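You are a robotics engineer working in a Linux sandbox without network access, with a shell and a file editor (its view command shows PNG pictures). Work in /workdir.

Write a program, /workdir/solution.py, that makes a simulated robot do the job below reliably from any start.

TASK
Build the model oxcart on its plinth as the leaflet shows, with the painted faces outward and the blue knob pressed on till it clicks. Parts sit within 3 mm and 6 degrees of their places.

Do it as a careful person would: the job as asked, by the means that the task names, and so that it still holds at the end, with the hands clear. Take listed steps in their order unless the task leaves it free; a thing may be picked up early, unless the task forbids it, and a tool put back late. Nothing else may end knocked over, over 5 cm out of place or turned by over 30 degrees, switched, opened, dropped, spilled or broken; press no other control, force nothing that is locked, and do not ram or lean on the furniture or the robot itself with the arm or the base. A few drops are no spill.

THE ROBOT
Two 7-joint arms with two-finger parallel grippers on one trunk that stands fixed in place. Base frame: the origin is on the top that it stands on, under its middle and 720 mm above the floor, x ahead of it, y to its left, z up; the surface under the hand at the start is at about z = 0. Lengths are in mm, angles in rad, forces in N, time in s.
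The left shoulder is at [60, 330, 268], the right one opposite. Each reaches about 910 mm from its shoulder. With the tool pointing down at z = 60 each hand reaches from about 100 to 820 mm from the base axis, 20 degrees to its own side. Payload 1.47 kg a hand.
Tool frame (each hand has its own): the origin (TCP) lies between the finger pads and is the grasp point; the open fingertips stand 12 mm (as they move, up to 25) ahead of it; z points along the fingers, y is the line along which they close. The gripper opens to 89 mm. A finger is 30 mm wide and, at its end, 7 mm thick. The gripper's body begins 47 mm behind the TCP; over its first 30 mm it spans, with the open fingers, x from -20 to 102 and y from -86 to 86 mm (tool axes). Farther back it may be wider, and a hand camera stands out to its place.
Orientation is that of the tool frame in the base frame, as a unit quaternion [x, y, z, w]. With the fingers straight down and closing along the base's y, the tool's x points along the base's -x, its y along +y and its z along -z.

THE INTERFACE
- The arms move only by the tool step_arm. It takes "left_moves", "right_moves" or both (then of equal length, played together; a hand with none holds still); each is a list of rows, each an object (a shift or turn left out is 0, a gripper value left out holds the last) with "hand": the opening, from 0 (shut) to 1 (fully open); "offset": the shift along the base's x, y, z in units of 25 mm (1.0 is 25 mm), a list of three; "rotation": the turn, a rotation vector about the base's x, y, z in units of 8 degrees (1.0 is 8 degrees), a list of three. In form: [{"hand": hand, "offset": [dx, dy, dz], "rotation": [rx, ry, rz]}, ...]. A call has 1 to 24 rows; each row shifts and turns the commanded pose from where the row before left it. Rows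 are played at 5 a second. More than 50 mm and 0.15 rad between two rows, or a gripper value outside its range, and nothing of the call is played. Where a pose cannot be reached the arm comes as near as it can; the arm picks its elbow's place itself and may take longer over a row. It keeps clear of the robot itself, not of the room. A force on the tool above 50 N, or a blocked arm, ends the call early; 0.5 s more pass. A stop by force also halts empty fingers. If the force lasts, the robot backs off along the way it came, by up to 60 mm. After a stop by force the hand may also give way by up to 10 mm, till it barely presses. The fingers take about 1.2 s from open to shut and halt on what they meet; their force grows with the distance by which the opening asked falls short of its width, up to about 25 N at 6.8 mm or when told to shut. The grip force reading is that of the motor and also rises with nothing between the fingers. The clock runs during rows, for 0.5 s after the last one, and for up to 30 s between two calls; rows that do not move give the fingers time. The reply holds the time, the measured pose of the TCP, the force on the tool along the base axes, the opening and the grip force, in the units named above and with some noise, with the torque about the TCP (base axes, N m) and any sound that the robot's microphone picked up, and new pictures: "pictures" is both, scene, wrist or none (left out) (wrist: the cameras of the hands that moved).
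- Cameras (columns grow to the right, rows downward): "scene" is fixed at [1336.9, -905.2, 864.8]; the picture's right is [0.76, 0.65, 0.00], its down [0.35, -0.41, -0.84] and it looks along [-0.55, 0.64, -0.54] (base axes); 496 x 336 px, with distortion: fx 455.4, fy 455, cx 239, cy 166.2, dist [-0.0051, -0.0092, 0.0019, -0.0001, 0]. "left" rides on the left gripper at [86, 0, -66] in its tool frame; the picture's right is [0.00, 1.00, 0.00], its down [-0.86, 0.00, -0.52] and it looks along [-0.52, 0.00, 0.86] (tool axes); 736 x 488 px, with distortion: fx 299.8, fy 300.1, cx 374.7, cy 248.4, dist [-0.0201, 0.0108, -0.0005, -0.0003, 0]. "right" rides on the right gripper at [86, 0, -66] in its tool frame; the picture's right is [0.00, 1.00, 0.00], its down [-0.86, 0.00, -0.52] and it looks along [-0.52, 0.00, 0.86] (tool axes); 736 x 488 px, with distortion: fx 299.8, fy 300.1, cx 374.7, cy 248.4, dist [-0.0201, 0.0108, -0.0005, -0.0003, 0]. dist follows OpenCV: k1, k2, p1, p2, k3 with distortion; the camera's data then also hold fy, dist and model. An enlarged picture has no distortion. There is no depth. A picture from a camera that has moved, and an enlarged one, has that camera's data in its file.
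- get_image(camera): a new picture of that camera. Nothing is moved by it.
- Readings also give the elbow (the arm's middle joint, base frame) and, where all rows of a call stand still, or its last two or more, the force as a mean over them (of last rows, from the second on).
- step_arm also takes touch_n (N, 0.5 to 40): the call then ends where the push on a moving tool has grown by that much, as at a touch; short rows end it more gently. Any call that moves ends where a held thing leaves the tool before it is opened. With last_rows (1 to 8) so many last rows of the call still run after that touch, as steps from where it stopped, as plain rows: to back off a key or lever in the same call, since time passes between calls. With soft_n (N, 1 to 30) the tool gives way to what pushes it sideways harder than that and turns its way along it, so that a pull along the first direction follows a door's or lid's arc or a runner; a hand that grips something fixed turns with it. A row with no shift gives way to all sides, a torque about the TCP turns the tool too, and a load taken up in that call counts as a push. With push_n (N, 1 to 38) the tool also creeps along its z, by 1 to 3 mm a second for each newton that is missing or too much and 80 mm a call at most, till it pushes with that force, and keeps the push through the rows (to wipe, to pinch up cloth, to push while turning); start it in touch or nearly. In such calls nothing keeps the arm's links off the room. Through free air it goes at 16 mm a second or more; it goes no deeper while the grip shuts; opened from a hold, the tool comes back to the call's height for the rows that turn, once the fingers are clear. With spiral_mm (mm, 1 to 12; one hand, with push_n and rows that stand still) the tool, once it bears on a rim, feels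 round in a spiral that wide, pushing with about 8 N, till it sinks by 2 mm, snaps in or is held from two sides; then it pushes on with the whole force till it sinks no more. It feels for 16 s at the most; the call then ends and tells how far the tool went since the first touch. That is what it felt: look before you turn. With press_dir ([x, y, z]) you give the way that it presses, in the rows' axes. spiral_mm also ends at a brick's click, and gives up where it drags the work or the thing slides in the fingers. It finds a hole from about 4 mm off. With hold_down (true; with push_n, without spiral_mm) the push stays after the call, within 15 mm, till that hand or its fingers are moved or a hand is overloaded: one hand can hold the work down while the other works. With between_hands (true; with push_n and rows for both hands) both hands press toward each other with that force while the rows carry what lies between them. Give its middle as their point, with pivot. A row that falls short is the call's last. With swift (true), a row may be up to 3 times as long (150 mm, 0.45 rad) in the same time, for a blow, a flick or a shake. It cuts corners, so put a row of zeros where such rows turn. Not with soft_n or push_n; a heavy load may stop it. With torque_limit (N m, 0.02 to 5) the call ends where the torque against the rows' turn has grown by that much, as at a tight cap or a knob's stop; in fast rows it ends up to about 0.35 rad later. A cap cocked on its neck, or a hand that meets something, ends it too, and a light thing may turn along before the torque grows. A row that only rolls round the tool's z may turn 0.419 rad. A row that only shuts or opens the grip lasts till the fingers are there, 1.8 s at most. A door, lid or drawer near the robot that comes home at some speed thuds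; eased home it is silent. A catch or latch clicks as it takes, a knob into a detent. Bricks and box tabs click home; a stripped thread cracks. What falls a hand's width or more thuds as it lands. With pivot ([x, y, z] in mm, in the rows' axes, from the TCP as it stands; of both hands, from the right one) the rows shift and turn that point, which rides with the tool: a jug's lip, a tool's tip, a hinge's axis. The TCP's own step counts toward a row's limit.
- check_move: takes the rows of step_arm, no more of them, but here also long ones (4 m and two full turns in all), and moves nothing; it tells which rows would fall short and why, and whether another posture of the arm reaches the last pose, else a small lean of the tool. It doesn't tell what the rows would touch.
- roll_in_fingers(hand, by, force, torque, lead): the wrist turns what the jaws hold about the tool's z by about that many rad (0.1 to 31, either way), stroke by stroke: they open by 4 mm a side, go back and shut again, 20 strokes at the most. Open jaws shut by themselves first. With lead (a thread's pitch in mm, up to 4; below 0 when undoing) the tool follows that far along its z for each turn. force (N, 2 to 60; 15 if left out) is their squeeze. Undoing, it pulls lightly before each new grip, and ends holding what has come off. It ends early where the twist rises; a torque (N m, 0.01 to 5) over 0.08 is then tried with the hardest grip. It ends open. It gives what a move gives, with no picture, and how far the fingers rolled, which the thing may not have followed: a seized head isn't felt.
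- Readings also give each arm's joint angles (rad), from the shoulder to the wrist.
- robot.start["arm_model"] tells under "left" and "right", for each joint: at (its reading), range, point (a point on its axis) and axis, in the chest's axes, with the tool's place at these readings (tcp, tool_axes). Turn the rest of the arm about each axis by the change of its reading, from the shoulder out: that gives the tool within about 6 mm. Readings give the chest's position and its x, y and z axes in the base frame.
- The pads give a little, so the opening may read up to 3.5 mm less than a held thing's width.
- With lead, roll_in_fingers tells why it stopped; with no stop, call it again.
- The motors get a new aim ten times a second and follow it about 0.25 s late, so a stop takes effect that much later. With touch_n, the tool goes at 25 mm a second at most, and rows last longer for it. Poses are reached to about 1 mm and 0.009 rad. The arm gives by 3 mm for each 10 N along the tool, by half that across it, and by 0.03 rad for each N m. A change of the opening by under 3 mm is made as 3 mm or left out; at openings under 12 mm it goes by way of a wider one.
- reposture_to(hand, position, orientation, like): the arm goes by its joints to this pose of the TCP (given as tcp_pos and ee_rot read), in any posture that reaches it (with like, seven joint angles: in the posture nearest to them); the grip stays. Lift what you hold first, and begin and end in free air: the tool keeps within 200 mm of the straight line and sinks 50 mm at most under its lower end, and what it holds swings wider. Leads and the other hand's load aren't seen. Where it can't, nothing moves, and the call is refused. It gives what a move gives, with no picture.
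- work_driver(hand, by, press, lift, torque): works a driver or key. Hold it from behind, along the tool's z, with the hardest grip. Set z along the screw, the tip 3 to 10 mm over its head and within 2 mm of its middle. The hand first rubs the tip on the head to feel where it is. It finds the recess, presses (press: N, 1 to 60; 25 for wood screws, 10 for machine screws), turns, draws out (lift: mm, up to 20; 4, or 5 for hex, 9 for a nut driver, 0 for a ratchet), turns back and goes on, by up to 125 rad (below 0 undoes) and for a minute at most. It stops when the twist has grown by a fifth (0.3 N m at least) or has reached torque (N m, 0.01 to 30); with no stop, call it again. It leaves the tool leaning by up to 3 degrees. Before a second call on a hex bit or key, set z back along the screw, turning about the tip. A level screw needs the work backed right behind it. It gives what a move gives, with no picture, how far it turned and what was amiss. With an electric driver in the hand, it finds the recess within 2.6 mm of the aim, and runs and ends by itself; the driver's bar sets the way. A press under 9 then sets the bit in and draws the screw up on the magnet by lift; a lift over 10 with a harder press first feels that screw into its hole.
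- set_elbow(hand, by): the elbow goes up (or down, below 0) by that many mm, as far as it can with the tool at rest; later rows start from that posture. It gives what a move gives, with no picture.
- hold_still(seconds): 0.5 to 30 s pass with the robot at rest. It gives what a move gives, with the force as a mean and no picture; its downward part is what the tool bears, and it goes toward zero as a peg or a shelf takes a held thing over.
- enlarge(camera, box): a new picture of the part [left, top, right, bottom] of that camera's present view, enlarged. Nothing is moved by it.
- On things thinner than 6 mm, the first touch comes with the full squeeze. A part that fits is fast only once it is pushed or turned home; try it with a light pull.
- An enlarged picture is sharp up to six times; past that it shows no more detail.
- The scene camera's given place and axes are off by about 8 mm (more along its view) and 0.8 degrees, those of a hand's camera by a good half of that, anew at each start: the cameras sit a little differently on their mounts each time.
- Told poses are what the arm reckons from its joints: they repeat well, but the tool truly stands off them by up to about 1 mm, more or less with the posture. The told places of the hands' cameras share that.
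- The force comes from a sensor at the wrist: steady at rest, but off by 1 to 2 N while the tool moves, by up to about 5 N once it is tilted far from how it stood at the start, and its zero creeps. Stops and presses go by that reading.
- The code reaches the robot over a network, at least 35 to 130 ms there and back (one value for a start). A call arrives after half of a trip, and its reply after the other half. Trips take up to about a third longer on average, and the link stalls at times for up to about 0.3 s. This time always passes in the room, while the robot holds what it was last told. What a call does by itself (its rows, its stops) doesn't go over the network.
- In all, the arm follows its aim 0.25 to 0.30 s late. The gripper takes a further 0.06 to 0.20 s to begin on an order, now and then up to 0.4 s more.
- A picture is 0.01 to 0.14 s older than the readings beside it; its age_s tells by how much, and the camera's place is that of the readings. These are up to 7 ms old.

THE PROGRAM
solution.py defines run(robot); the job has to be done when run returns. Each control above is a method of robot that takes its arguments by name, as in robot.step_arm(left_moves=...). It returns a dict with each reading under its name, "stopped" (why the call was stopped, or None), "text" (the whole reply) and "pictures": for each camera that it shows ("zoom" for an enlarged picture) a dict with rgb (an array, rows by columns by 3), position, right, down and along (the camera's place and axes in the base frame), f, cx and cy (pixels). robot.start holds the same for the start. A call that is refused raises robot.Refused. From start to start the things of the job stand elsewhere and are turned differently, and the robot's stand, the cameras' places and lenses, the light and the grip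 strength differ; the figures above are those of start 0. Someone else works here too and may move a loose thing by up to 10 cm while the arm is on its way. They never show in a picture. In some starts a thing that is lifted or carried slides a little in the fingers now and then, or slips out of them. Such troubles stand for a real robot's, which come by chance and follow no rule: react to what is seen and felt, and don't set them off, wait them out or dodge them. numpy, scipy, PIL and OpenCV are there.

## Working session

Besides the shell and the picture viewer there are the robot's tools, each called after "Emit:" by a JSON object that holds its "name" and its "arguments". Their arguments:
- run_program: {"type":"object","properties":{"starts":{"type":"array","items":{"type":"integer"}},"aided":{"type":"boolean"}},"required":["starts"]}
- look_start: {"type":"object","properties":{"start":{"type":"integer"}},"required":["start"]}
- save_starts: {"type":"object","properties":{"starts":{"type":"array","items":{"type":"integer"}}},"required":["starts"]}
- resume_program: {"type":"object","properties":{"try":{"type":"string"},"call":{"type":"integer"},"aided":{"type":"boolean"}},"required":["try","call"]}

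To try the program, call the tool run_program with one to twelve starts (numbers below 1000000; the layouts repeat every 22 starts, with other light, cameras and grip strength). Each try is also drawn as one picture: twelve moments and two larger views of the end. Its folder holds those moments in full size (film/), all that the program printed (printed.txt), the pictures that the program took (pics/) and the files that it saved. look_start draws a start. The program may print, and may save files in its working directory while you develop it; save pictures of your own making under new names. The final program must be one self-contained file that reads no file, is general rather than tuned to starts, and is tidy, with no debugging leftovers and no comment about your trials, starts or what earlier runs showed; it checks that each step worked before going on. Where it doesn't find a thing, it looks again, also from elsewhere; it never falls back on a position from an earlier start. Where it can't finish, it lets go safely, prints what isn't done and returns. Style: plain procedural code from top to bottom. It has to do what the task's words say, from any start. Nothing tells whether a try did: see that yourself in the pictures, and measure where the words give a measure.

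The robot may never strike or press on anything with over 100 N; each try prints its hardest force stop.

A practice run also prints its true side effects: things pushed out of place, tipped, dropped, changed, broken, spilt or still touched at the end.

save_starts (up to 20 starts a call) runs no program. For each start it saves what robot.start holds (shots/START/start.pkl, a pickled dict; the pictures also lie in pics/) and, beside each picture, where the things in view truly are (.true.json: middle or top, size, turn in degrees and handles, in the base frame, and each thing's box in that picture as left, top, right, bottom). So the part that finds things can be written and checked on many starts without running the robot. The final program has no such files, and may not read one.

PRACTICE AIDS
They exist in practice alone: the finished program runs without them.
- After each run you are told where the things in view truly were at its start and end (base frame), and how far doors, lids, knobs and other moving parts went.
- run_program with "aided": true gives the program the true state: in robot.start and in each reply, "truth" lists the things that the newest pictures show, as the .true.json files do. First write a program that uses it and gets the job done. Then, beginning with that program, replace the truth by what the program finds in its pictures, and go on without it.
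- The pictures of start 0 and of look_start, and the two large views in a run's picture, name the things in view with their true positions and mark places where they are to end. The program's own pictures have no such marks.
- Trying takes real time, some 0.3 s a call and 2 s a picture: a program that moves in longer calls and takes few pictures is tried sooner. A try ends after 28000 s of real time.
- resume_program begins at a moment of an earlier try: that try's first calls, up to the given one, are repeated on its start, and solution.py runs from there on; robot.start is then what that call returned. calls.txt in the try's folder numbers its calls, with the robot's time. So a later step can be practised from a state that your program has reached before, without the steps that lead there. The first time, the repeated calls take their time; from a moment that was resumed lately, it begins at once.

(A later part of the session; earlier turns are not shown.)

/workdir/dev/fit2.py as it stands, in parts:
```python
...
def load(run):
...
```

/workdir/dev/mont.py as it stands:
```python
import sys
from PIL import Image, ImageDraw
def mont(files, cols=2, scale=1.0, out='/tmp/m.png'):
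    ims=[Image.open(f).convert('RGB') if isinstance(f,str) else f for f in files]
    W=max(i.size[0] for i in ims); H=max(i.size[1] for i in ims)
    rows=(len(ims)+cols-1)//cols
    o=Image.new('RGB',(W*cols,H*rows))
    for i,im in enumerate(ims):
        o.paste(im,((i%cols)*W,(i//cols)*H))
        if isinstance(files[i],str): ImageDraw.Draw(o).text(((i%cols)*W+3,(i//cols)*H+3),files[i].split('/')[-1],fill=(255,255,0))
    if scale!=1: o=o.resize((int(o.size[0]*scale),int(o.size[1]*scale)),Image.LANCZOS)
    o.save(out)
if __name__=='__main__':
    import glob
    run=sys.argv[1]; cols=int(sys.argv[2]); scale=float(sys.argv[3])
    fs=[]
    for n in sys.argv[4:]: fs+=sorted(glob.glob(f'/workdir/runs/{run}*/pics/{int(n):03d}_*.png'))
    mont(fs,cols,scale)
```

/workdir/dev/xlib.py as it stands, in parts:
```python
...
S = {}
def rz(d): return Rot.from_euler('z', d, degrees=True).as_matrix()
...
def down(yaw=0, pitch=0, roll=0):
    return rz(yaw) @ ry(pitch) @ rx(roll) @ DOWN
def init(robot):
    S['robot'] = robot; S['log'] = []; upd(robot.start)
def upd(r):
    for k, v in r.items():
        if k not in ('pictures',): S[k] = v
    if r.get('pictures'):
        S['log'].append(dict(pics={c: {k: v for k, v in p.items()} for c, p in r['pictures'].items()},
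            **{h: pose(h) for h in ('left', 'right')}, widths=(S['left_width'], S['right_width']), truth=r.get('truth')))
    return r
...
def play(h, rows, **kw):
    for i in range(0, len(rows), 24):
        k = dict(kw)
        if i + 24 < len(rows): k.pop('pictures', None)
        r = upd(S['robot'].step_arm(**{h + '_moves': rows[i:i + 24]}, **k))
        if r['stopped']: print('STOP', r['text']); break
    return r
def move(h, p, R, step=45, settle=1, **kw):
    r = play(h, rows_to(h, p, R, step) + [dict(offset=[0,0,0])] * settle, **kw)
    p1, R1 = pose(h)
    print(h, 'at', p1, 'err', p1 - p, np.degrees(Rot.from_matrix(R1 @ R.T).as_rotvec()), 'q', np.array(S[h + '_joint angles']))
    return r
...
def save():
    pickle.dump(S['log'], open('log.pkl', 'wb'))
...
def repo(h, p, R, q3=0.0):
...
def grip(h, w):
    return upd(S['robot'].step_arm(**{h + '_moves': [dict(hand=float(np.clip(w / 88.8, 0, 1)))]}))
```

```bash
cd /workdir && cat dev/fit2.py && cat dev/xlib.py && cat dev/e4.py
```

```text
"""dev: joint fit of dims + poses + mounts over several runs"""
import pickle,glob,os,sys
from sol import *
import parts1
from scipy.spatial import cKDTree
from PIL import Image
from mont import mont
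np.set_printoptions(precision=2, suppress=True, linewidth=180)
def posem(p,R): T=shift(*p); T[:3,:3]=R; return T
def load(run):
    L=pickle.load(open(glob.glob(f'/workdir/runs/{run}*/log.pkl')[0] if '_' not in run else f'/workdir/runs/{run}/log.pkl','rb')); V=[]; g=-1
    for i,l in enumerate(L):
        if i==0 or (run=='004' and i>=95): continue
        for c,p in l['pics'].items():
            if c=='scene': continue
            h=l.get('cam',c); v=make_view(h,p,posem(*l[h]),l['widths'][HANDS.index(h)]); g+=c!='zoom'
            v.update(i=i,g=g,zoom=c=='zoom',truth=l['truth']); V.append(v)
    return V
ST='/workdir/dev/st2.pkl'
st=pickle.load(open(ST,'rb')) if os.path.exists(ST) else dict(D={},runs={})
for k,d in parts1.D.items(): st['D'][k]={a:st['D'].get(k,{}).get(a,b) for a,b in d.items()}
VIEWS={}
def views(run):
    if run not in VIEWS: VIEWS[run]=load(run)
    r=st['runs'][run]; STATE['mount']=r['mount']
    for v in VIEWS[run]: v['offset']=r['dv'].setdefault(v['g'],np.zeros(6))
    return VIEWS[run]
def shape(k,d=None): return make_shape(getattr(parts1,k)(**(d or st['D'][k])),2.0 if k not in ('ltray','rtray','leaflet','plinth') else 4.0)
def shapes(): return {k:shape(k) for k in st['D']}
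def truetool(v): return v['tool']@twist(v['offset'])
def items(run,v,M):
    objs=[(k,T) for k,T in st['runs'][run]['objs']]+[('fingers',truetool(v))]
    for oi,(k,T) in enumerate(objs):
        if k=='fingers' and v['zoom']: continue
        tc=inverse(camera_pose(v))@T
        if k!='fingers' and np.linalg.norm(carry(tc,M[k]['centre']))>(650 if k!='leaflet' else 900): continue
        line=outline(M[k],T,v,[(M[a],B) for j,(a,B) in enumerate(objs) if j!=oi])
        if len(line['points'])>4: yield oi,k,T,tc,line
def overlay(run,ids,cols=2,scale=1):
    M=shapes(); ims=[]
    for i in ids:
        v=[w for w in views(run) if w['i']==i][0]; im=v['rgb'].astype(np.uint8)
        for oi,k,T,tc,line in items(run,v,M):
            for p in project(v,tc,line['points']): cv2.circle(im,tuple((p*16).round().astype(int)),10,(0,255,255),-1,cv2.LINE_AA,4)
        cv2.putText(im,str(i),(3,15),0,0.5,(255,255,0)); ims.append(Image.fromarray(im))
    mont(ims,cols,scale)
def step(runs,reach,freeD=(),skip=(),wf=1.0):
    M=shapes(); col={}; n=0
    def alloc(k,m):
        nonlocal n; col[k]=np.arange(n,n+m); n+=m
    for run in runs:
        for h in HANDS: alloc((run,h),6)
        for g in {v['g'] for v in views(run)}: alloc((run,'g',g),6)
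        for oi in range(len(st['runs'][run]['objs'])): alloc((run,'o',oi),6)
    dP={}
    for k in freeD:
        d=st['D'][k]; alloc(k,len(d)); E=M[k]['edges']; key=lambda E:np.c_[E[:,:3],E[:,6:9]+E[:,9:12]]; dP[k]=[]
        for a in d:
            E2=shape(k,dict(d,**{a:d[a]+0.002}))['edges']; ds,j=cKDTree(key(E2)).query(key(E)); ok=(ds<0.02)[:,None]
            dP[k].append(np.c_[E2[j,:3]-E[:,:3],E2[j,12]-E[:,12]]*ok/0.002)
        M[k]['tree']=cKDTree(np.c_[E[:,:3],3*np.abs(E[:,3:6])])
    A=np.zeros((n,n)); b=np.zeros(n); per={}
    for run in runs:
      for v in views(run):
        C=camera_pose(v); tt=truetool(v)
        for oi,k,T,tc,line in items(run,v,M):
            if k in skip: continue
            s,w=find_edges(v,tc,line,reach); P=line['points']; m=line['across']
            def jac(F): 
                B=inverse(F)@T; q=m@B[:3,:3].T; return np.c_[q,np.cross(carry(B,P),q)]
            J=[-jac(C)]; cols=[col[run,v['hand']]]
            if k!='fingers': J+=[-jac(tt),jac(T)]; cols+=[col[run,'g',v['g']],col[run,'o',oi]]
            if k in dP:
                j=M[k]['tree'].query(np.c_[P,3*np.abs(line['along'])])[1]; E=M[k]['edges'][j]; mid=unit(E[:,6:9]+E[:,9:12])
                J.append(np.stack([dot(d[j,:3],m)+d[j,3]*(np.where(line['rim'],1,dot(mid,m))-dot(mid,m)/np.maximum(dot(mid,E[:,6:9]),.3)) for d in dP[k]],1)); cols.append(col[k])
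            J=np.hstack(J); cols=np.concatenate(cols); sc=np.maximum(reach*.25,line['pixel']*.6)
            w=w/(1+(s/sc)**2)**1.5/((line['pixel']*1.5)**2+0.25**2)*np.where(line['rim'],1,.5)*(wf if k=='fingers' else 1)
            A[np.ix_(cols,cols)]+=J.T@(J*w[:,None]); b[cols]+=J.T@(w*s); per.setdefault(k,[]).append(np.abs(s[w>0.02])/line['pixel'][w>0.02])
    for run in runs:
        r=st['runs'][run]
        for g in {v['g'] for v in views(run)}:
            i=col[run,'g',g]; w=1/np.array([.4]*3+[.001]*3)**2; A[i,i]+=w; b[i]-=w*r['dv'][g]
        for h in HANDS: i=col[run,h]; A[i,i]+=np.array([.01]*3+[1e3]*3)
        for oi,(k,T) in enumerate(r['objs']):
            i=col[run,'o',oi]; A[i,i]+=np.array([.05]*3+[50]*3)
            z={'plinth':0,'ltray':0,'rtray':0,'floor':16}.get(k)
            if k in('pin','bar','gate','knob','yoke','sack') and T[2,2]>.995: z=0 if T[2,3]<4 else 8
            if z is not None:
                A[i[2],i[2]]+=100; b[i[2]]+=100*(z-T[2,3])
                if k!='gate':
                    e=np.cross(Z,T[2,:3]); A[i[3:5],i[3:5]]+=1e7; b[i[3:5]]+=1e7*e[:2]
            if k in('pin','knob','sack'): A[i[5],i[5]]+=1e9
            if k=='wheel': A[i[4],i[4]]+=1e9
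    for k in freeD: i=col[k]; A[i,i]+=2
    x=np.linalg.solve(A,b)
    for run in runs:
        r=st['runs'][run]
        for h in HANDS: r['mount'][h]=untwist(twist(r['mount'][h])@twist(x[col[run,h]]))
        for g in {v['g'] for v in views(run)}: r['dv'][g]+=x[col[run,'g',g]]
        for oi,o in enumerate(r['objs']): o[1]=o[1]@twist(x[col[run,'o',oi]])
    for k in freeD:
        for j,a in enumerate(st['D'][k]): st['D'][k][a]+=x[col[k][j]]
    print(reach,{k:round(float(np.median(np.concatenate(a))),2) for k,a in per.items()})
def report(ks=None):
    for k,d in st['D'].items():
        if ks is None or k in ks: print(k,{a:round(float(b),2) for a,b in d.items()})
def poses(run):
    r=st['runs'][run]; print({h:m*[1,1,1,1e3,1e3,1e3] for h,m in r['mount'].items()})
    for n,T in r['objs']: print(n,T[:3,3],Rotation.from_matrix(T[:3,:3]).as_euler('ZYX',degrees=True))
def save(): pickle.dump(st,open(ST,'wb'))
def ortho(run,i,F,xr,yr,s=3,step=20):
    import ortho as O
    v=[w for w in views(run) if w['i']==i][0]; C=camera_pose(v); O.V[i]=dict(rgb=v['rgb'].astype(np.uint8),K=v['lens'],dist=np.zeros(5),pc=C[:3,3],Rc=C[:3,:3]); return O.ortho(i,F[:3,3],F[:3,0],F[:3,1],xr,yr,s,step)
def bp(run,i,uv,z):
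    v=[w for w in views(run) if w['i']==i][0]; C=camera_pose(v); d=C[:3,:3]@np.linalg.solve(v['lens'],[uv[0],uv[1],1]); return C[:3,3]+d*(z-C[2,3])/d[2]
import numpy as np, pickle, time
from scipy.spatial.transform import Rotation as Rot
np.set_printoptions(precision=2, suppress=True, linewidth=160)
S = {}
def rz(d): return Rot.from_euler('z', d, degrees=True).as_matrix()
def ry(d): return Rot.from_euler('y', d, degrees=True).as_matrix()
def rx(d): return Rot.from_euler('x', d, degrees=True).as_matrix()
DOWN = np.diag([-1., 1, -1])
def down(yaw=0, pitch=0, roll=0):
    return rz(yaw) @ ry(pitch) @ rx(roll) @ DOWN
def init(robot):
    S['robot'] = robot; S['log'] = []; upd(robot.start)
def upd(r):
    for k, v in r.items():
        if k not in ('pictures',): S[k] = v
    if r.get('pictures'):
        S['log'].append(dict(pics={c: {k: v for k, v in p.items()} for c, p in r['pictures'].items()},
            **{h: pose(h) for h in ('left', 'right')}, widths=(S['left_width'], S['right_width']), truth=r.get('truth')))
    return r
def pose(h):
    return np.array(S[h + '_tcp_pos'], float), Rot.from_quat(S[h + '_ee_rot']).as_matrix()
def rows_to(h, p, R, step=45, astep=0.14, n=None):
    p0, R0 = pose(h)
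    d = np.array(p, float) - p0; w = Rot.from_matrix(R @ R0.T).as_rotvec()
    n = n or max(1, int(np.ceil(max(np.linalg.norm(d) / step, np.linalg.norm(w) / astep))))
    return [dict(offset=list(d / n / 25), rotation=list(np.degrees(w) / n / 8)) for _ in range(n)]
def play(h, rows, **kw):
    for i in range(0, len(rows), 24):
        k = dict(kw)
        if i + 24 < len(rows): k.pop('pictures', None)
        r = upd(S['robot'].step_arm(**{h + '_moves': rows[i:i + 24]}, **k))
        if r['stopped']: print('STOP', r['text']); break
    return r
def move(h, p, R, step=45, settle=1, **kw):
    r = play(h, rows_to(h, p, R, step) + [dict(offset=[0,0,0])] * settle, **kw)
    p1, R1 = pose(h)
    print(h, 'at', p1, 'err', p1 - p, np.degrees(Rot.from_matrix(R1 @ R.T).as_rotvec()), 'q', np.array(S[h + '_joint angles']))
    return r
CAM = np.array([86., 0, -66]); AL = np.array([-0.516, 0, 0.857])
def view(h, target, dist, yaw=0, pitch=0, roll=0, **kw):
    R = down(yaw, pitch, roll)
    ray = np.array([-0.25, 0, 0.968])
    p = np.array(target, float) - R @ (CAM + dist * ray)
    return move(h, p, R, pictures='wrist', **kw)
def zoom(h, target, k=3):
    pic = [l['pics'][h] for l in S['log'] if h in l['pics']][-1]
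    d = np.array(target, float) - pic['position']
    u = pic['cx'] + pic['f'] * d @ pic['right'] / (d @ pic['along']); v = pic['cy'] + pic['f'] * d @ pic['down'] / (d @ pic['along'])
    H, W = pic['rgb'].shape[:2]; w, hh = W / k, H / k
    l = int(np.clip(u - w / 2, 0, W - w)); t = int(np.clip(v - hh / 2, 0, H - hh))
    r = upd(S['robot'].enlarge(camera=h, box=[l, t, int(l + w), int(t + hh)]))
    S['log'][-1]['cam'] = h
    return r
def save():
    pickle.dump(S['log'], open('log.pkl', 'wb'))
def fk(h, q):
    m = S['arm_model'][h]; R = np.eye(3); t = np.zeros(3); ax = []; pts = []
    for a, p, d in zip(np.array(m['axis']), np.array(m['point']), np.array(q) - m['at']):
        a = a / np.linalg.norm(a)
        ax.append(R @ a); pts.append(R @ p + t)
        Q = Rot.from_rotvec(a * d).as_matrix()
        t = t + R @ (p - Q @ p); R = R @ Q
    c = np.array(S['chest position'])
    return R @ m['tcp'] + t + c, R @ np.array(m['tool_axes']).T, np.array(ax), np.array(pts) + c
def ik(h, p, R, q3=0.0):
    m = S['arm_model'][h]; sg = m['axis'][0][2]
    w = np.array(p) - R[:, 2] * 250 - np.array(m['point'][0])
    q = np.array([sg * np.arctan2(w[1], w[0]), 0.3, q3, 1.4, 0, 1.1, 0])
    F = fk(h, q); q[6] = F[2][6] @ F[1][:, 2] * np.arctan2(R[:, 0] @ F[1][:, 1], R[:, 0] @ F[1][:, 0])
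    use = [0, 1, 3, 4, 5, 6]
    for _ in range(80):
        P, Q, ax, pts = fk(h, q)
        e = np.r_[(p - P) / 300, Rot.from_matrix(R @ Q.T).as_rotvec()]
        if np.linalg.norm(e) < 1e-4: break
        J = np.c_[np.cross(ax, P - pts) / 300, ax].T[:, use]
        d = np.linalg.solve(J.T @ J + 1e-3 * np.eye(6), J.T @ e)
        q[use] += d / max(1, np.abs(d).max() / 0.3)
    q[6] = (q[6] + np.pi) % (2 * np.pi) - np.pi
    rg = np.array(m['range'])
    ok = np.linalg.norm(e) < 1e-3 and (q > rg[:, 0] + .05).all() and (q < rg[:, 1] - .05).all()
    return q, ok
def repo(h, p, R, q3=0.0):
    q, ok = ik(h, np.array(p, float), R, q3)
    if not ok: print('no ik', h, p, q); return None
    t0 = S['clock']
    try:
        r = upd(S['robot'].reposture_to(hand=h, position=list(map(float, p)), orientation=list(Rot.from_matrix(R).as_quat()), like=list(q)))
    except S['robot'].Refused as e:
        print('REFUSED', e); return None
    p1, R1 = pose(h)
    print(h, 'repo', p1, 'err', p1 - p, np.degrees(Rot.from_matrix(R1 @ R.T).as_rotvec()), 'dq', np.array(S[h + '_joint angles']) - q, 'q', q, 'dt %.1f' % (S['clock'] - t0), r['stopped'])
    return r
def snap(h):
    return upd(S['robot'].get_image(camera=h))
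def rview(h, target, dist, yaw=0, pitch=0, roll=0):
    R = down(yaw, pitch, roll)
    ray = np.array([-0.40, 0, 0.916])
    p = np.array(target, float) - R @ (CAM + dist * ray)
    if repo(h, p, R) is None: return False
    snap(h); return True
def grip(h, w):
    return upd(S['robot'].step_arm(**{h + '_moves': [dict(hand=float(np.clip(w / 88.8, 0, 1)))]}))
def run(robot):
    init(robot)
    repo('left', [380, 480, 330], down(90))
    for h, s in (('right', -1), ('left', 1)):
        for x, y, yaw, pitch, roll in [(470, 40, 40, 10, 0), (480, 250, 90, -10, 0), (500, 380, 35, 20, 0), (450, 380, 170, 0, 0), (500, 250, 270, -15, 0), (470, 60, 215, 5, 0)]:
            R = down(s * yaw, pitch, s * roll)
            p = np.array([x, s * y, 0.]) - R @ (CAM + 370 * np.array([-0.33, 0, 0.944]))
            if repo(h, p, R) is not None:
                upd(robot.hold_still(seconds=0.6)); snap(h)
        repo(h, [380, s * 480, 330], down(s * 90))
    save()
```

View /workdir/start0/pics/000_scene.png

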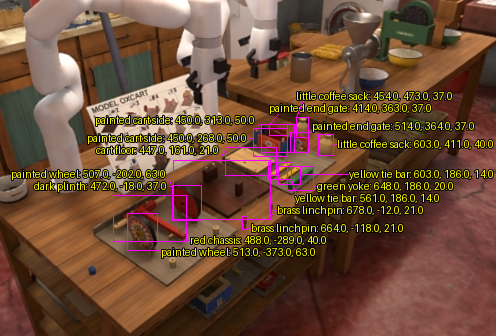

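```bash
cd /workdir/dev && cat lm.py mont.py truth.py && python lm.py 006_start0 3 0.8 1 2 3 4 5 6 7 8 9 10 11 12 ; cat ../shots/0/pics/000_scene.true.json | head -80
```

```text
import pickle,sys,glob
from PIL import Image, ImageDraw
from mont import mont
L=pickle.load(open(glob.glob(f'/workdir/runs/{sys.argv[1]}*/log.pkl')[0],'rb'))
ims=[]
for n in sys.argv[4:]:
    im=Image.fromarray(list(L[int(n)]['pics'].values())[0]['rgb']); ImageDraw.Draw(im).text((3,3),n,fill=(255,255,0)); ims.append(im)
mont(ims,int(sys.argv[2]),float(sys.argv[3]))
import sys
from PIL import Image, ImageDraw
def mont(files, cols=2, scale=1.0, out='/tmp/m.png'):
    ims=[Image.open(f).convert('RGB') if isinstance(f,str) else f for f in files]
    W=max(i.size[0] for i in ims); H=max(i.size[1] for i in ims)
    rows=(len(ims)+cols-1)//cols
    o=Image.new('RGB',(W*cols,H*rows))
    for i,im in enumerate(ims):
        o.paste(im,((i%cols)*W,(i//cols)*H))
        if isinstance(files[i],str): ImageDraw.Draw(o).text(((i%cols)*W+3,(i//cols)*H+3),files[i].split('/')[-1],fill=(255,255,0))
    if scale!=1: o=o.resize((int(o.size[0]*scale),int(o.size[1]*scale)),Image.LANCZOS)
    o.save(out)
if __name__=='__main__':
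    import glob
    run=sys.argv[1]; cols=int(sys.argv[2]); scale=float(sys.argv[3])
    fs=[]
    for n in sys.argv[4:]: fs+=sorted(glob.glob(f'/workdir/runs/{run}*/pics/{int(n):03d}_*.png'))
    mont(fs,cols,scale)
import json,glob,pickle,numpy as np
def truth(i):
    T={}
    for f in glob.glob(f'/workdir/shots/{i}/pics/*.true.json'):
        for t in json.load(open(f))['things']:
            T[(t['name'],tuple(t['centre']))]=t
    return [T[k] for k in sorted(T)]
if __name__=='__main__':
  for i in range(20):
    s=pickle.load(open(f'/workdir/shots/{i}/start.pkl','rb'))
    print('==',i,s['left_tcp_pos'],s['right_tcp_pos'],s['chest position'],[round(s['pictures'][c]['f']) for c in ('scene','left','right')], s['pictures']['scene']['position'])
    line=''
    for t in truth(i):
        c=t['centre']
        line+=f"{t['name'].split()[-1]}({c[0]:.0f},{c[1]:.0f},{c[2]:.0f},y{t['yaw']:.0f}"+(f",T{t['tilt']}" if t['tilt'] not in (0,) and 'wheel' not in t['name'] else '')+") "
    print(line)
{"time_s": 0.0, "things": [{"name": "dark plinth", "centre": [472.0, -18.0, 37.0], "size": [200.0, 260.0, 73.0], "yaw": 88.0, "tilt": 0, "foot_top_z": [0.0, 73.0], "box": [173, 160, 270, 219]}, {"name": "red chassis", "centre": [488.0, -289.0, 40.0], "size": [198.0, 199.0, 47.0], "yaw": 92.0, "tilt": 0, "foot_top_z": [16.0, 63.0], "box": [113, 195, 186, 241]}, {"name": "painted wheel", "centre": [513.0, -373.0, 63.0], "size": [111.0, 111.0, 24.0], "yaw": -178.0, "tilt": 90, "foot_top_z": [6.0, 121.0], "box": [127, 213, 157, 250]}, {"name": "brass linchpin", "centre": [664.0, -118.0, 21.0], "size": [13.0, 13.0, 41.0], "yaw": -145.0, "tilt": 0, "foot_top_z": [0.0, 41.0], "box": [242, 216, 247, 229]}, {"name": "painted wheel", "centre": [507.0, -202.0, 63.0], "size": [111.0, 111.0, 24.0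], "yaw": 2.0, "tilt": 90, "foot_top_z": [6.0, 121.0], "box": [172, 185, 201, 220]}, {"name": "brass linchpin", "centre": [678.0, -12.0, 21.0], "size": [13.0, 13.0, 41.0], "yaw": -22.0, "tilt": 0, "foot_top_z": [0.0, 41.0], "box": [269, 202, 273, 214]}, {"name": "cart floor", "centre": [447.0, 161.0, 21.0], "size": [104.0, 150.0, 10.0], "yaw": 90.0, "tilt": 0, "foot_top_z": [16.0, 26.0], "box": [225, 147, 276, 175]}, {"name": "painted cart side", "centre": [450.0, 268.0, 50.0], "size": [16.0, 144.0, 80.0], "yaw": -90.0, "tilt": 0, "foot_top_z": [11.0, 90.0], "box": [253, 128, 287, 156]}, {"name": "painted cart side", "centre": [450.0, 313.0, 50.0], "size": [16.0, 144.0, 80.0], "yaw": 90.0, "tilt": 0, "foot_top_z": [11.0, 90.0], "box": [261, 124, 294, 152]}, {"name": "painted end gate", "centre": [414.0, 363.0, 37.0], "size": [78.0, 6.0, 57.0], "yaw": -180.0, "tilt": 0, "foot_top_z": [8.0, 65.0], "box": [269, 124, 287, 135]}, {"name": "painted end gate", "centre": [514.0, 364.0, 37.0], "size": [78.0, 6.0, 57.0], "yaw": -180.0, "tilt": 0, "foot_top_z": [8.0, 65.0], "box": [290, 132, 308, 152]}, {"name": "little coffee sack", "centre": [454.0, 473.0, 37.0], "size": [48.0, 48.0, 74.0], "yaw": -59.0, "tilt": 0, "foot_top_z": [0.0, 74.0], "box": [296, 117, 308, 137]}, {"name": "little coffee sack", "centre": [603.0, 411.0, 40.0], "size": [48.0, 48.0, 74.0], "yaw": -154.0, "tilt": 13, "foot_top_z": [-3.0, 84.0], "box": [318, 134, 333, 155]}, {"name": "yellow tie bar", "centre": [561.0, 186.0, 14.0], "size": [108.0, 16.0, 12.0], "yaw": 90.0, "tilt": 0, "foot_top_z": [8.0, 20.0], "box": [268, 162, 291, 179]}, {"name": "yellow tie bar", "centre": [603.0, 186.0, 14.0], "size": [108.0, 16.0, 12.0], "yaw": 90.0, "tilt": 0, "foot_top_z": [8.0, 20.0], "box": [278, 166, 300, 184]}, {"name":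 "green yoke", "centre": [648.0, 186.0, 20.0], "size": [134.0, 16.0, 24.0], "yaw": 90.0, "tilt": 0, "foot_top_z": [8.0, 32.0], "box": [287, 166, 313, 190]}]}
```

View /tmp/m.png

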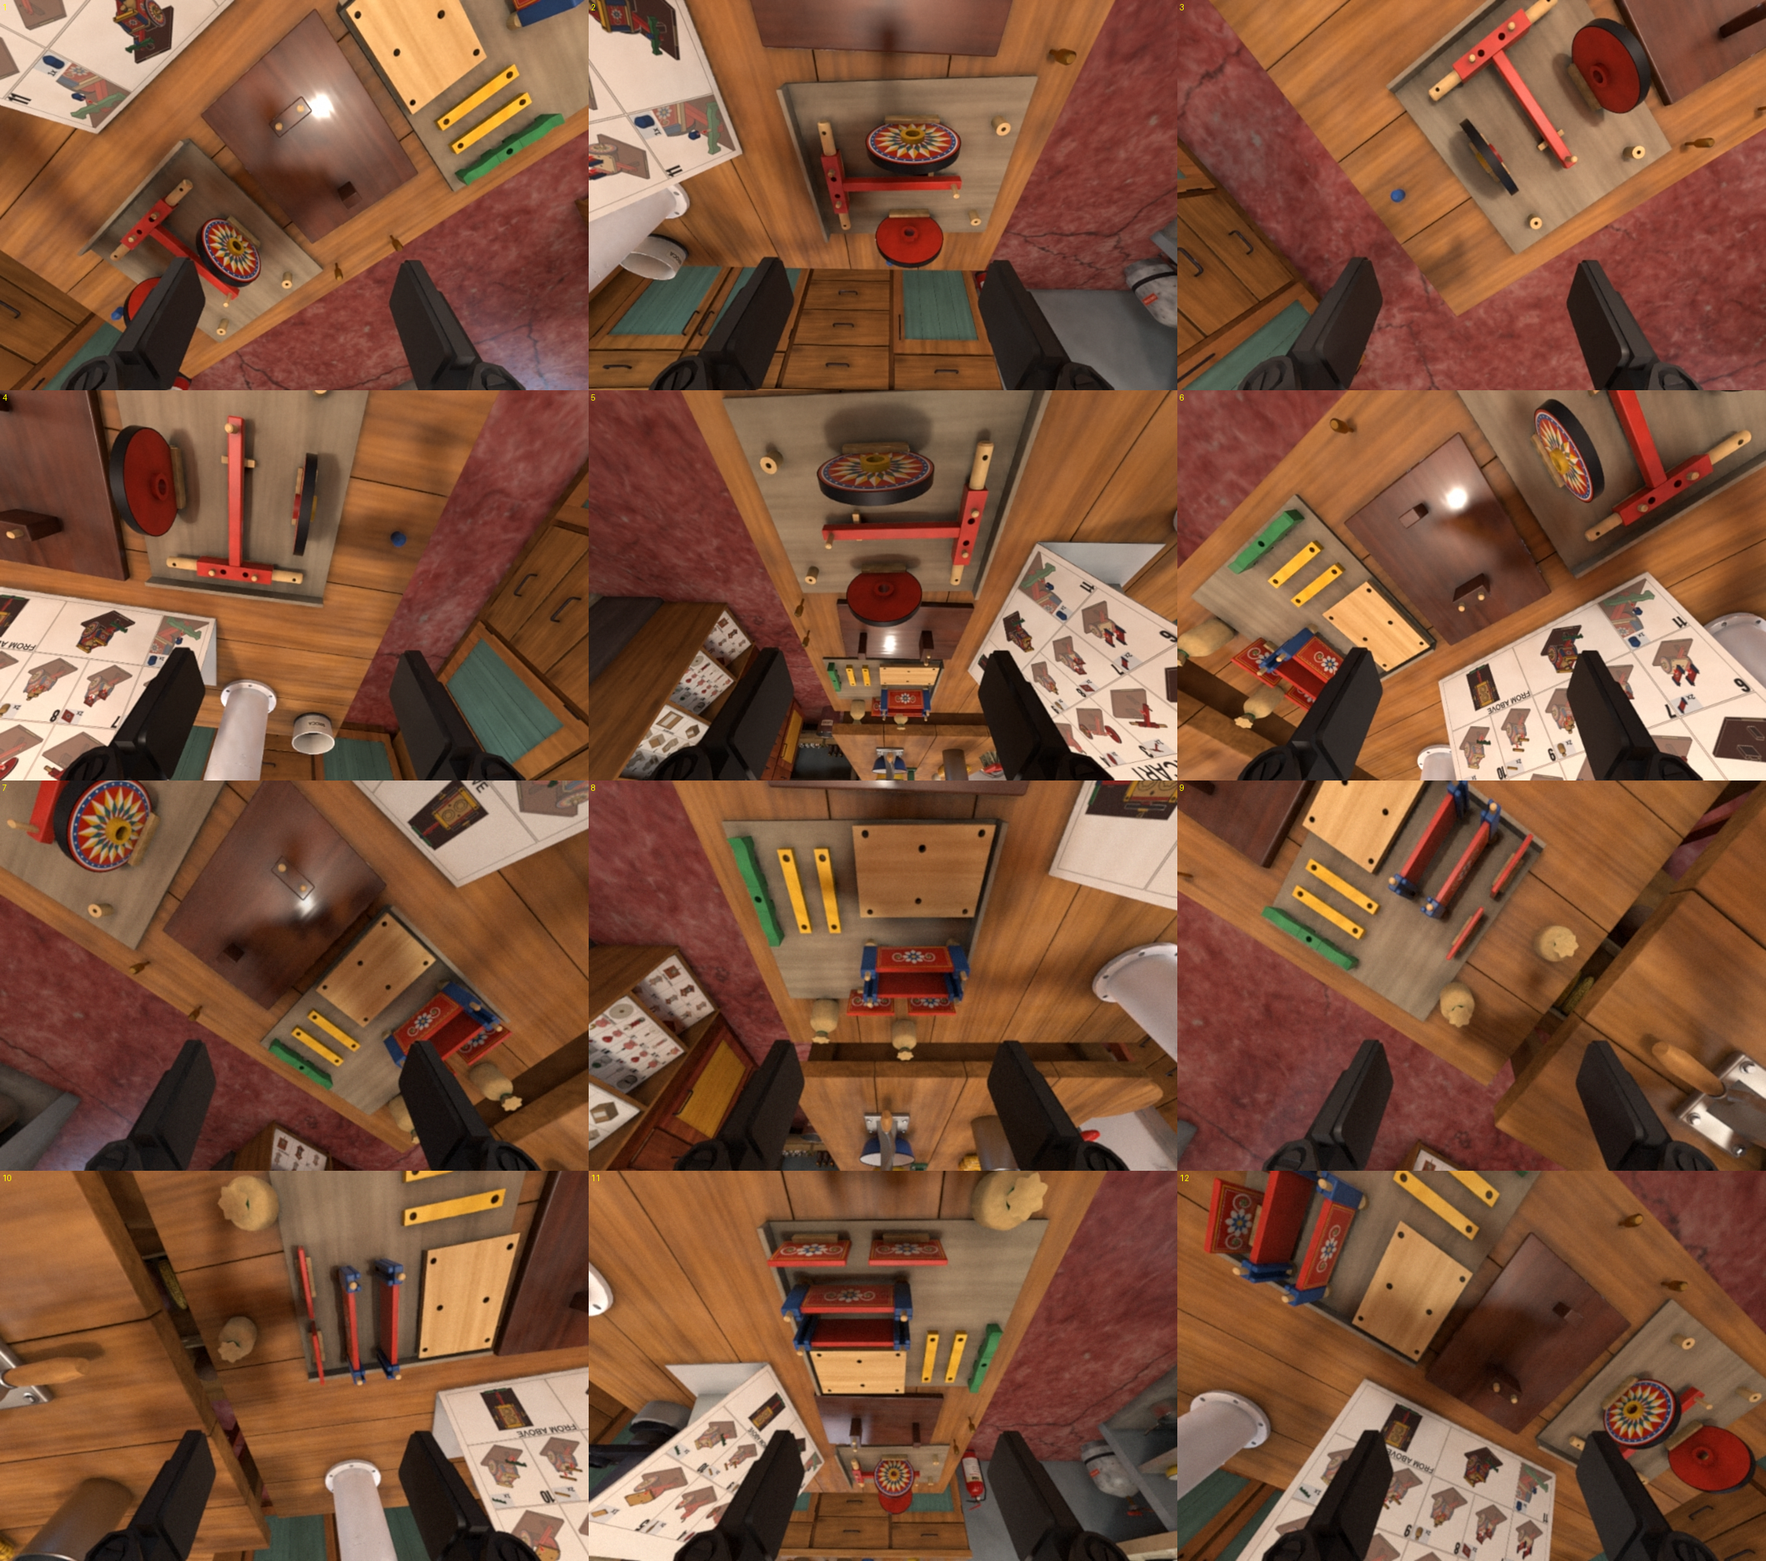

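```bash
cd /workdir/dev && cat > e5.py <<'EOF'
def tr(r, name):
    for t in r.get('truth') or []:
        if name in t['name']: return t
def show(tag, r):
    t = tr(r, 'floor')
    print(tag, r['stopped'], 'L', np.array(S['left_tcp_pos']), np.array(S['left_ft_force']), 'R', np.array(S['right_tcp_pos']), np.array(S['right_ft_force']), t and (t['centre'], t['yaw'], t['tilt']))
def both(dl, dr, n=1, still=1, **kw):
    z = [dict(offset=[0, 0, 0])] * still
    return upd(S['robot'].step_arm(left_moves=[dict(offset=list(np.array(dl) / 25 / n))] * n + z, right_moves=[dict(offset=list(np.array(dr) / 25 / n))] * n + z, **kw))
def run(robot):
    init(robot)
    f = tr(robot.start, 'floor'); c = np.array(f['centre'], float); yaw = (f['yaw']) % 180 - 90
    print(c, yaw)
    ex = rz(yaw)[:, 0]
    repo('right', [380, -300, 330], down(-90))
    repo('left', c + [0, 0, 70], down(yaw + 180))
    grip('left', 0)
    move('left', c + [0, 0, 37], down(yaw + 180))
    r = play('left', [dict(offset=[0, 0, -1.5 / 25])] * 14, touch_n=3, pictures='both'); show('touch', r)
    r = upd(robot.hold_still(seconds=0.5)); show('hold', r)
    r = play('left', [dict(offset=[0, 0, -1.5 / 25])] + [dict(offset=[0, 0, 0])] * 2); show('press', r)
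    for _ in range(2):
        r = play('left', [dict(offset=list(ex * 4 / 25))] * 3 + [dict(offset=[0, 0, 0])] * 2, pictures='both'); show('drag', r)
    r = play('left', [dict(offset=[0, 0, 1.5])] * 2, pictures='both'); show('up', r)
    grip('left', 60); grip('right', 60)
    f = tr(r, 'floor'); c = np.array(f['centre'], float); yaw = (f['yaw']) % 180 - 90; ex = rz(yaw)[:, 0]
    tip = np.array([-15.2, 0, 12 + np.sqrt(55 ** 2 - 21 ** 2) - 42.04])
    Rl, Rr = down(yaw + 180, -10), down(yaw, -10)
    print(Rl[:, 2], Rr[:, 2])
    pl = c + ex * 79 + [0, 0, -2] - Rl @ tip; pr = c - ex * 79 + [0, 0, -2] - Rr @ tip
    repo('left', pl + [0, 0, 90], Rl)
    repo('right', [400, -50, 300], down(-45))
    repo('right', pr + [0, 0, 120], Rr)
    move('left', pl, Rl, step=20); move('right', pr, Rr, step=20)
    r = both([0, 0, 0], [0, 0, 0], pictures='both'); show('down', r)
    try:
        r = both([0, 0, 0], [0, 0, 0], still=8, between_hands=True, push_n=12, pictures='both'); show('squeeze', r); print(r['text'][:300])
        r = both([0, 0, 0], [0, 0, 0], still=3); show('after', r)
        r = both([0, 0, 100], [0, 0, 100], n=8, between_hands=True, push_n=12, pictures='both'); show('lift', r)
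        r = both([0, -150, 0], [0, -150, 0], n=8, pictures='both'); show('carry', r)
        r = both([0, 150, 0], [0, 150, 0], n=8, between_hands=True, push_n=12, pictures='both'); show('carry', r)
        r = both([0, 0, -90], [0, 0, -90], n=8, pictures='both'); show('lower', r)
        r = both([0, 0, -15], [0, 0, -15], n=10, touch_n=4, pictures='both'); show('lower', r)
    except robot.Refused as e:
        print('REF', e)
    r = both(ex * 6, -ex * 6); r = both([0, 0, 80], [0, 0, 80], n=4, pictures='both'); show('end', r)
    save()
EOF
cat xlib.py e5.py > ../solution.py
```

```text
(no output)
```

Emit:
{"name": "run_program", "arguments": {"starts": [0], "aided": true}}

```text
start 0: the program ran to its end; ended at 53 s after 27 calls; force stops 0; side effects: none; picture: runs/007_start0/film.png
truly, at the start (base frame, mm): dark plinth middle [472.0, -18.0, 37.0], turned 88.0 degrees; red chassis middle [488.0, -289.0, 40.0], turned 92.0 degrees; painted wheel middle [513.0, -373.0, 63.0], turned -178.0 degrees; brass linchpin middle [664.0, -118.0, 21.0], turned -145.0 degrees; painted wheel middle [507.0, -202.0, 63.0], turned 2.0 degrees; brass linchpin middle [678.0, -12.0, 21.0], turned -22.0 degrees; cart floor middle [447.0, 161.0, 21.0], turned 90.0 degrees; painted cart side middle [450.0, 268.0, 50.0], turned -90.0 degrees; painted cart side middle [450.0, 313.0, 50.0], turned 90.0 degrees; painted end gate middle [414.0, 363.0, 37.0], turned -180.0 degrees; painted end gate middle [514.0, 364.0, 37.0], turned -180.0 degrees; little coffee sack middle [454.0, 473.0, 37.0], turned -59.0 degrees; little coffee sack middle [603.0, 411.0, 40.0], turned -154.0 degrees; yellow tie bar middle [561.0, 186.0, 14.0], turned 90.0 degrees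; yellow tie bar middle [603.0, 186.0, 14.0], turned 90.0 degrees; green yoke middle [648.0, 186.0, 20.0], turned 90.0 degrees
truly, at the end (base frame, mm): dark plinth middle [472.0, -18.0, 37.0], turned 88.0 degrees; red chassis middle [488.0, -289.0, 40.0], turned 92.0 degrees; painted wheel middle [513.0, -373.0, 63.0], turned -178.0 degrees; brass linchpin middle [664.0, -118.0, 21.0], turned -145.0 degrees; painted wheel middle [507.0, -202.0, 63.0], turned 2.0 degrees; brass linchpin middle [678.0, -12.0, 21.0], turned -22.0 degrees; cart floor middle [462.0, 161.0, 21.0], turned 90.0 degrees; painted cart side middle [450.0, 268.0, 50.0], turned -90.0 degrees; painted cart side middle [449.0, 313.0, 50.0], turned 90.0 degrees; painted end gate middle [414.0, 363.0, 37.0], turned -180.0 degrees; painted end gate middle [514.0, 364.0, 37.0], turned -180.0 degrees; little coffee sack middle [454.0, 473.0, 37.0], turned -59.0 degrees; little coffee sack middle [603.0, 411.0, 40.0], turned -154.0 degrees; yellow tie bar middle [557.0, 185.0, 14.0], turned 90.0 degrees; yellow tie bar middle [603.0, 186.0, 14.0], turned 90.0 degrees; green yoke middle [648.0, 186.0, 20.0], turned 90.0 degrees
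.  0.3] ([463.0, 161.0, 21.0], 90.0, 0)
[-0.17  0.   -0.98] [ 0.17  0.   -0.98]
left repo [560.8 161.1 126.8] err [ 0.22  0.1  -0.04] [-0.03 -0.02 -0.34] dq [-0.01  0.    0.01 -0.   -0.    0.   -0.  ] q [0.3  0.42 0.   1.75 0.06 1.13 0.28] dt 1.5 None
right repo [400.1 -51.4 300.1] err [ 0.1 -1.4  0.1] [-0.11  0.04 -0.18] dq [-0.04 -0.    0.03  0.    0.    0.   -0.  ] q [ 0.69 -0.13  0.    1.98 -0.    1.29 -1.67] dt 2.3 None
right repo [365.3 159.9 156.4] err [-0.12 -1.1  -0.44] [-0.24 -0.21  0.09] dq [-0.03 -0.    0.03  0.   -0.02  0.    0.01] q [ 1.06  0.37  0.    1.8  -0.2   0.9  -1.96] dt 1.4 None
left at [562.8 161.4  41.4] err [2.22 0.4  4.56] [ 0.38 -0.24  0.43] q [0.3  0.56 0.01 1.8  0.05 0.94 0.28]
right at [365.8 165.2  51.4] err [ 0.38  4.2  14.56] [ 0.25  0.02 -0.21] q [ 1.02  0.55  0.04  1.85 -0.27  0.67 -1.88]
down None L [562.8 161.4  41.3] [-1.5  1.   7.8] R [365.7 165.5  52.6] [-5.3 -5.3 24.5] ([463.0, 161.0, 21.0], 90.0, 0)
squeeze None L [556.1 161.7  41.4] [8.5 0.3 4. ] R [376.4 165.4  44.2] [-3.6  1.2 10.4] ([463.0, 161.0, 21.0], 90.0, 0)
clock: 36.5
left_tcp_pos: [556.1, 161.7, 41.4]
left_ee_rot: [0.997, 0.003, -0.078, -0.001]
left_ft_force: [8.5, 0.3, 4.0]
left_mean force: [6.15, 0.42, 4.68]
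left_torque: [0.24, -0.21, -0.04]
left_width: 60.4
left_gripper_force: 2.0
left_joint angles: [0.304, 0.534, 0.009, 1.854, 0.052, 0.902, 0.283
after stopped in row 2 (right hand): the held thing left the tool; the commanded pose is now the measured one L [556.1 160.8  41.7] [ 0.4 -0.9  1. ] R [376.7 166.   46.1] [-1.2 -0.5  4.1] ([463.0, 161.0, 21.0], 90.0, 0)
lift None L [513.9 162.6 142.6] [-0.3  0.1 -0.4] R [419.4 163.9 144.7] [-0.4 -0.2  0. ] ([462.0, 161.0, 21.0], 90.0, 0)
carry None L [513.7  12.1 141.8] [-0.5  0.  -0.3] R [419.1  14.9 143.6] [0.  0.2 0.1] ([462.0, 161.0, 21.0], 90.0, 0)
carry None L [503.6 166.5 142.6] [11.3  3.  -2.8] R [425.7 169.6 143.8] [-11.9  -3.    2.6] ([462.0, 161.0, 21.0], 90.0, 0)
lower None L [504.1 166.5  53.4] [11.2  2.4 -3.4] R [426.  169.3  54.4] [-11.6  -2.6   3. ] ([462.0, 161.0, 21.0], 90.0, 0)
lower stopped in row 6 (left hand): the force on the tool changed by as much as was asked (hand on the other arm); the commanded pose now lies on the row's line, as far along as the tool got L [503.9 166.1  49.2] [-0.6 -0.2  0.5] R [425.9 169.4  50.1] [0.5 0.1 0.5] ([462.0, 161.0, 21.0], 90.0, 0)
end None L [509.9 166.2 128.7] [-0.4  0.2 -0.5] R [419.6 169.1 130.1] [ 0.2 -0.1  0.2] ([462.0, 161.0, 21.0], 90.0, 0)
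```

```bash
cd /workdir && head -c 1800 runs/007_start0/printed.txt; ls runs/007_start0/pics; cd dev; python - <<'EOF'
import pickle
from PIL import Image
from mont import mont
L=pickle.load(open('/workdir/runs/007_start0/log.pkl','rb'))
for i,l in enumerate(L): print(i,list(l['pics']))
mont([Image.fromarray(L[i]['pics'][c]['rgb']) for i in (5,6) for c in ('left','right','scene')],3,0.9)
EOF
```

```text
[447. 161.  21.] 0.0
right repo [ 379.9 -300.2  329.6] err [-0.1 -0.2 -0.4] [-0.    0.16 -0.16] dq [ 0.01  0.   -0.01 -0.   -0.    0.    0.01] q [ 0.09 -0.54  0.    2.24 -0.    1.43 -1.48] dt 2.2 None
left repo [446.8 160.8  90.8] err [-0.2 -0.2 -0.2] [ 0.11  0.23 -0.11] dq [ 0.19  0.   -0.18 -0.    0.02  0.01 -0.02] q [ 0.41  0.07  0.    2.4  -0.    0.67  0.41] dt 4.1 None
left at [447.6 161.3  58.9] err [0.6 0.3 0.9] [-0.34 -0.11 -0.11] q [ 0.59  0.15 -0.18  2.42  0.05  0.57  0.37]
STOP clock: 11.7
left_tcp_pos: [447.2, 160.6, 50.2]
left_ee_rot: [1.0, -0.001, 0.001, 0.003]
left_ft_force: [-0.4, -0.1, 0.2]
left_torque: [0.01, -0.05, 0.01]
left_width: 0.0
left_gripper_force: 18.5
left_joint angles: [0.588, 0.169, -0.173, 2.424, 0.063, 0.546, 0.363]
left_elbow: [149.0, 281.9, 548.1]
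right_tcp_pos: [380.2, -299.9, 329.7]
right_ee_rot: [0.707, 0.707, -0.001, 0.0]
right_ft_force: [0.3, 0.1, 0.2]
right_torque: [-0.01, 0.04, 0.01]
right_width: 88.8
right_gripper_force: 0.0
right_joint angles: [0.108, -0.532, -0.01, 2.241, -0.007, 1.436, -1.471]
right_elbow: [-43.0, -341.9, 547.0]
left joints allow a turn about the tool's z of: [3.491, -2.793]
chest position: [-0.2, -0.2, 268.2]
chest axes: [[1.0, 0.0, 0.0], [0.0, 1.0, 0.0], [0.0, 0.0, 1.0]]
stopped in row 8 (left hand): the force on the tool changed by as much as was asked; the commanded pose now lies on the row's line, as far along as the tool got
touch stopped in row 8 (left hand): the force on the tool changed by as much as was asked; the commanded pose now lies on the row's line, as far along as the tool got L [447.2 160.6  50.2] [-0.4 -0.1  0.2] R [ 380.2 -299.9  329.7] [0.3 0.1 0.2] ([447.0, 161.0, 21.0], 90.0, 0)
hold None L [447.  160.7  50.2] [-0.3 -0.3  0.2] R [ 380.2 -299.9  329.7] [0.2 0.1 0.3] ([447.0, 161.0, 21.000_left.json
000_left.png
000_right.json
000_right.png
000_scene.json
000_scene.png
006_left.json
006_left.png
006_scene.json
006_scene.png
009_left.json
009_left.png
009_scene.json
009_scene.png
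010_left.json
010_left.png
010_scene.json
010_scene.png
011_left.json
011_left.png
011_scene.json
011_scene.png
021_left.json
021_left.png
021_right.json
021_right.png
021_scene.json
021_scene.png
022_left.json
022_left.png
022_right.json
022_right.png
022_scene.json
022_scene.png
024_left.json
024_left.png
024_right.json
024_right.png
024_scene.json
024_scene.png
025_left.json
025_left.png
025_right.json
025_right.png
025_scene.json
025_scene.png
026_left.json
026_left.png
026_right.json
026_right.png
026_scene.json
026_scene.png
027_left.json
027_left.png
027_right.json
027_right.png
027_scene.json
027_scene.png
028_left.json
028_left.png
028_right.json
028_right.png
028_scene.json
028_scene.png
030_left.json
030_left.png
030_right.json
030_right.png
030_scene.json
030_scene.png
0 ['scene', 'right', 'left']
1 ['scene', 'left']
2 ['scene', 'left']
3 ['scene', 'left']
4 ['scene', 'left']
5 ['scene', 'right', 'left']
6 ['scene', 'right', 'left']
7 ['scene', 'right', 'left']
8 ['scene', 'right', 'left']
9 ['scene', 'right', 'left']
10 ['scene', 'right', 'left']
11 ['scene', 'right', 'left']
12 ['scene', 'right', 'left']
```

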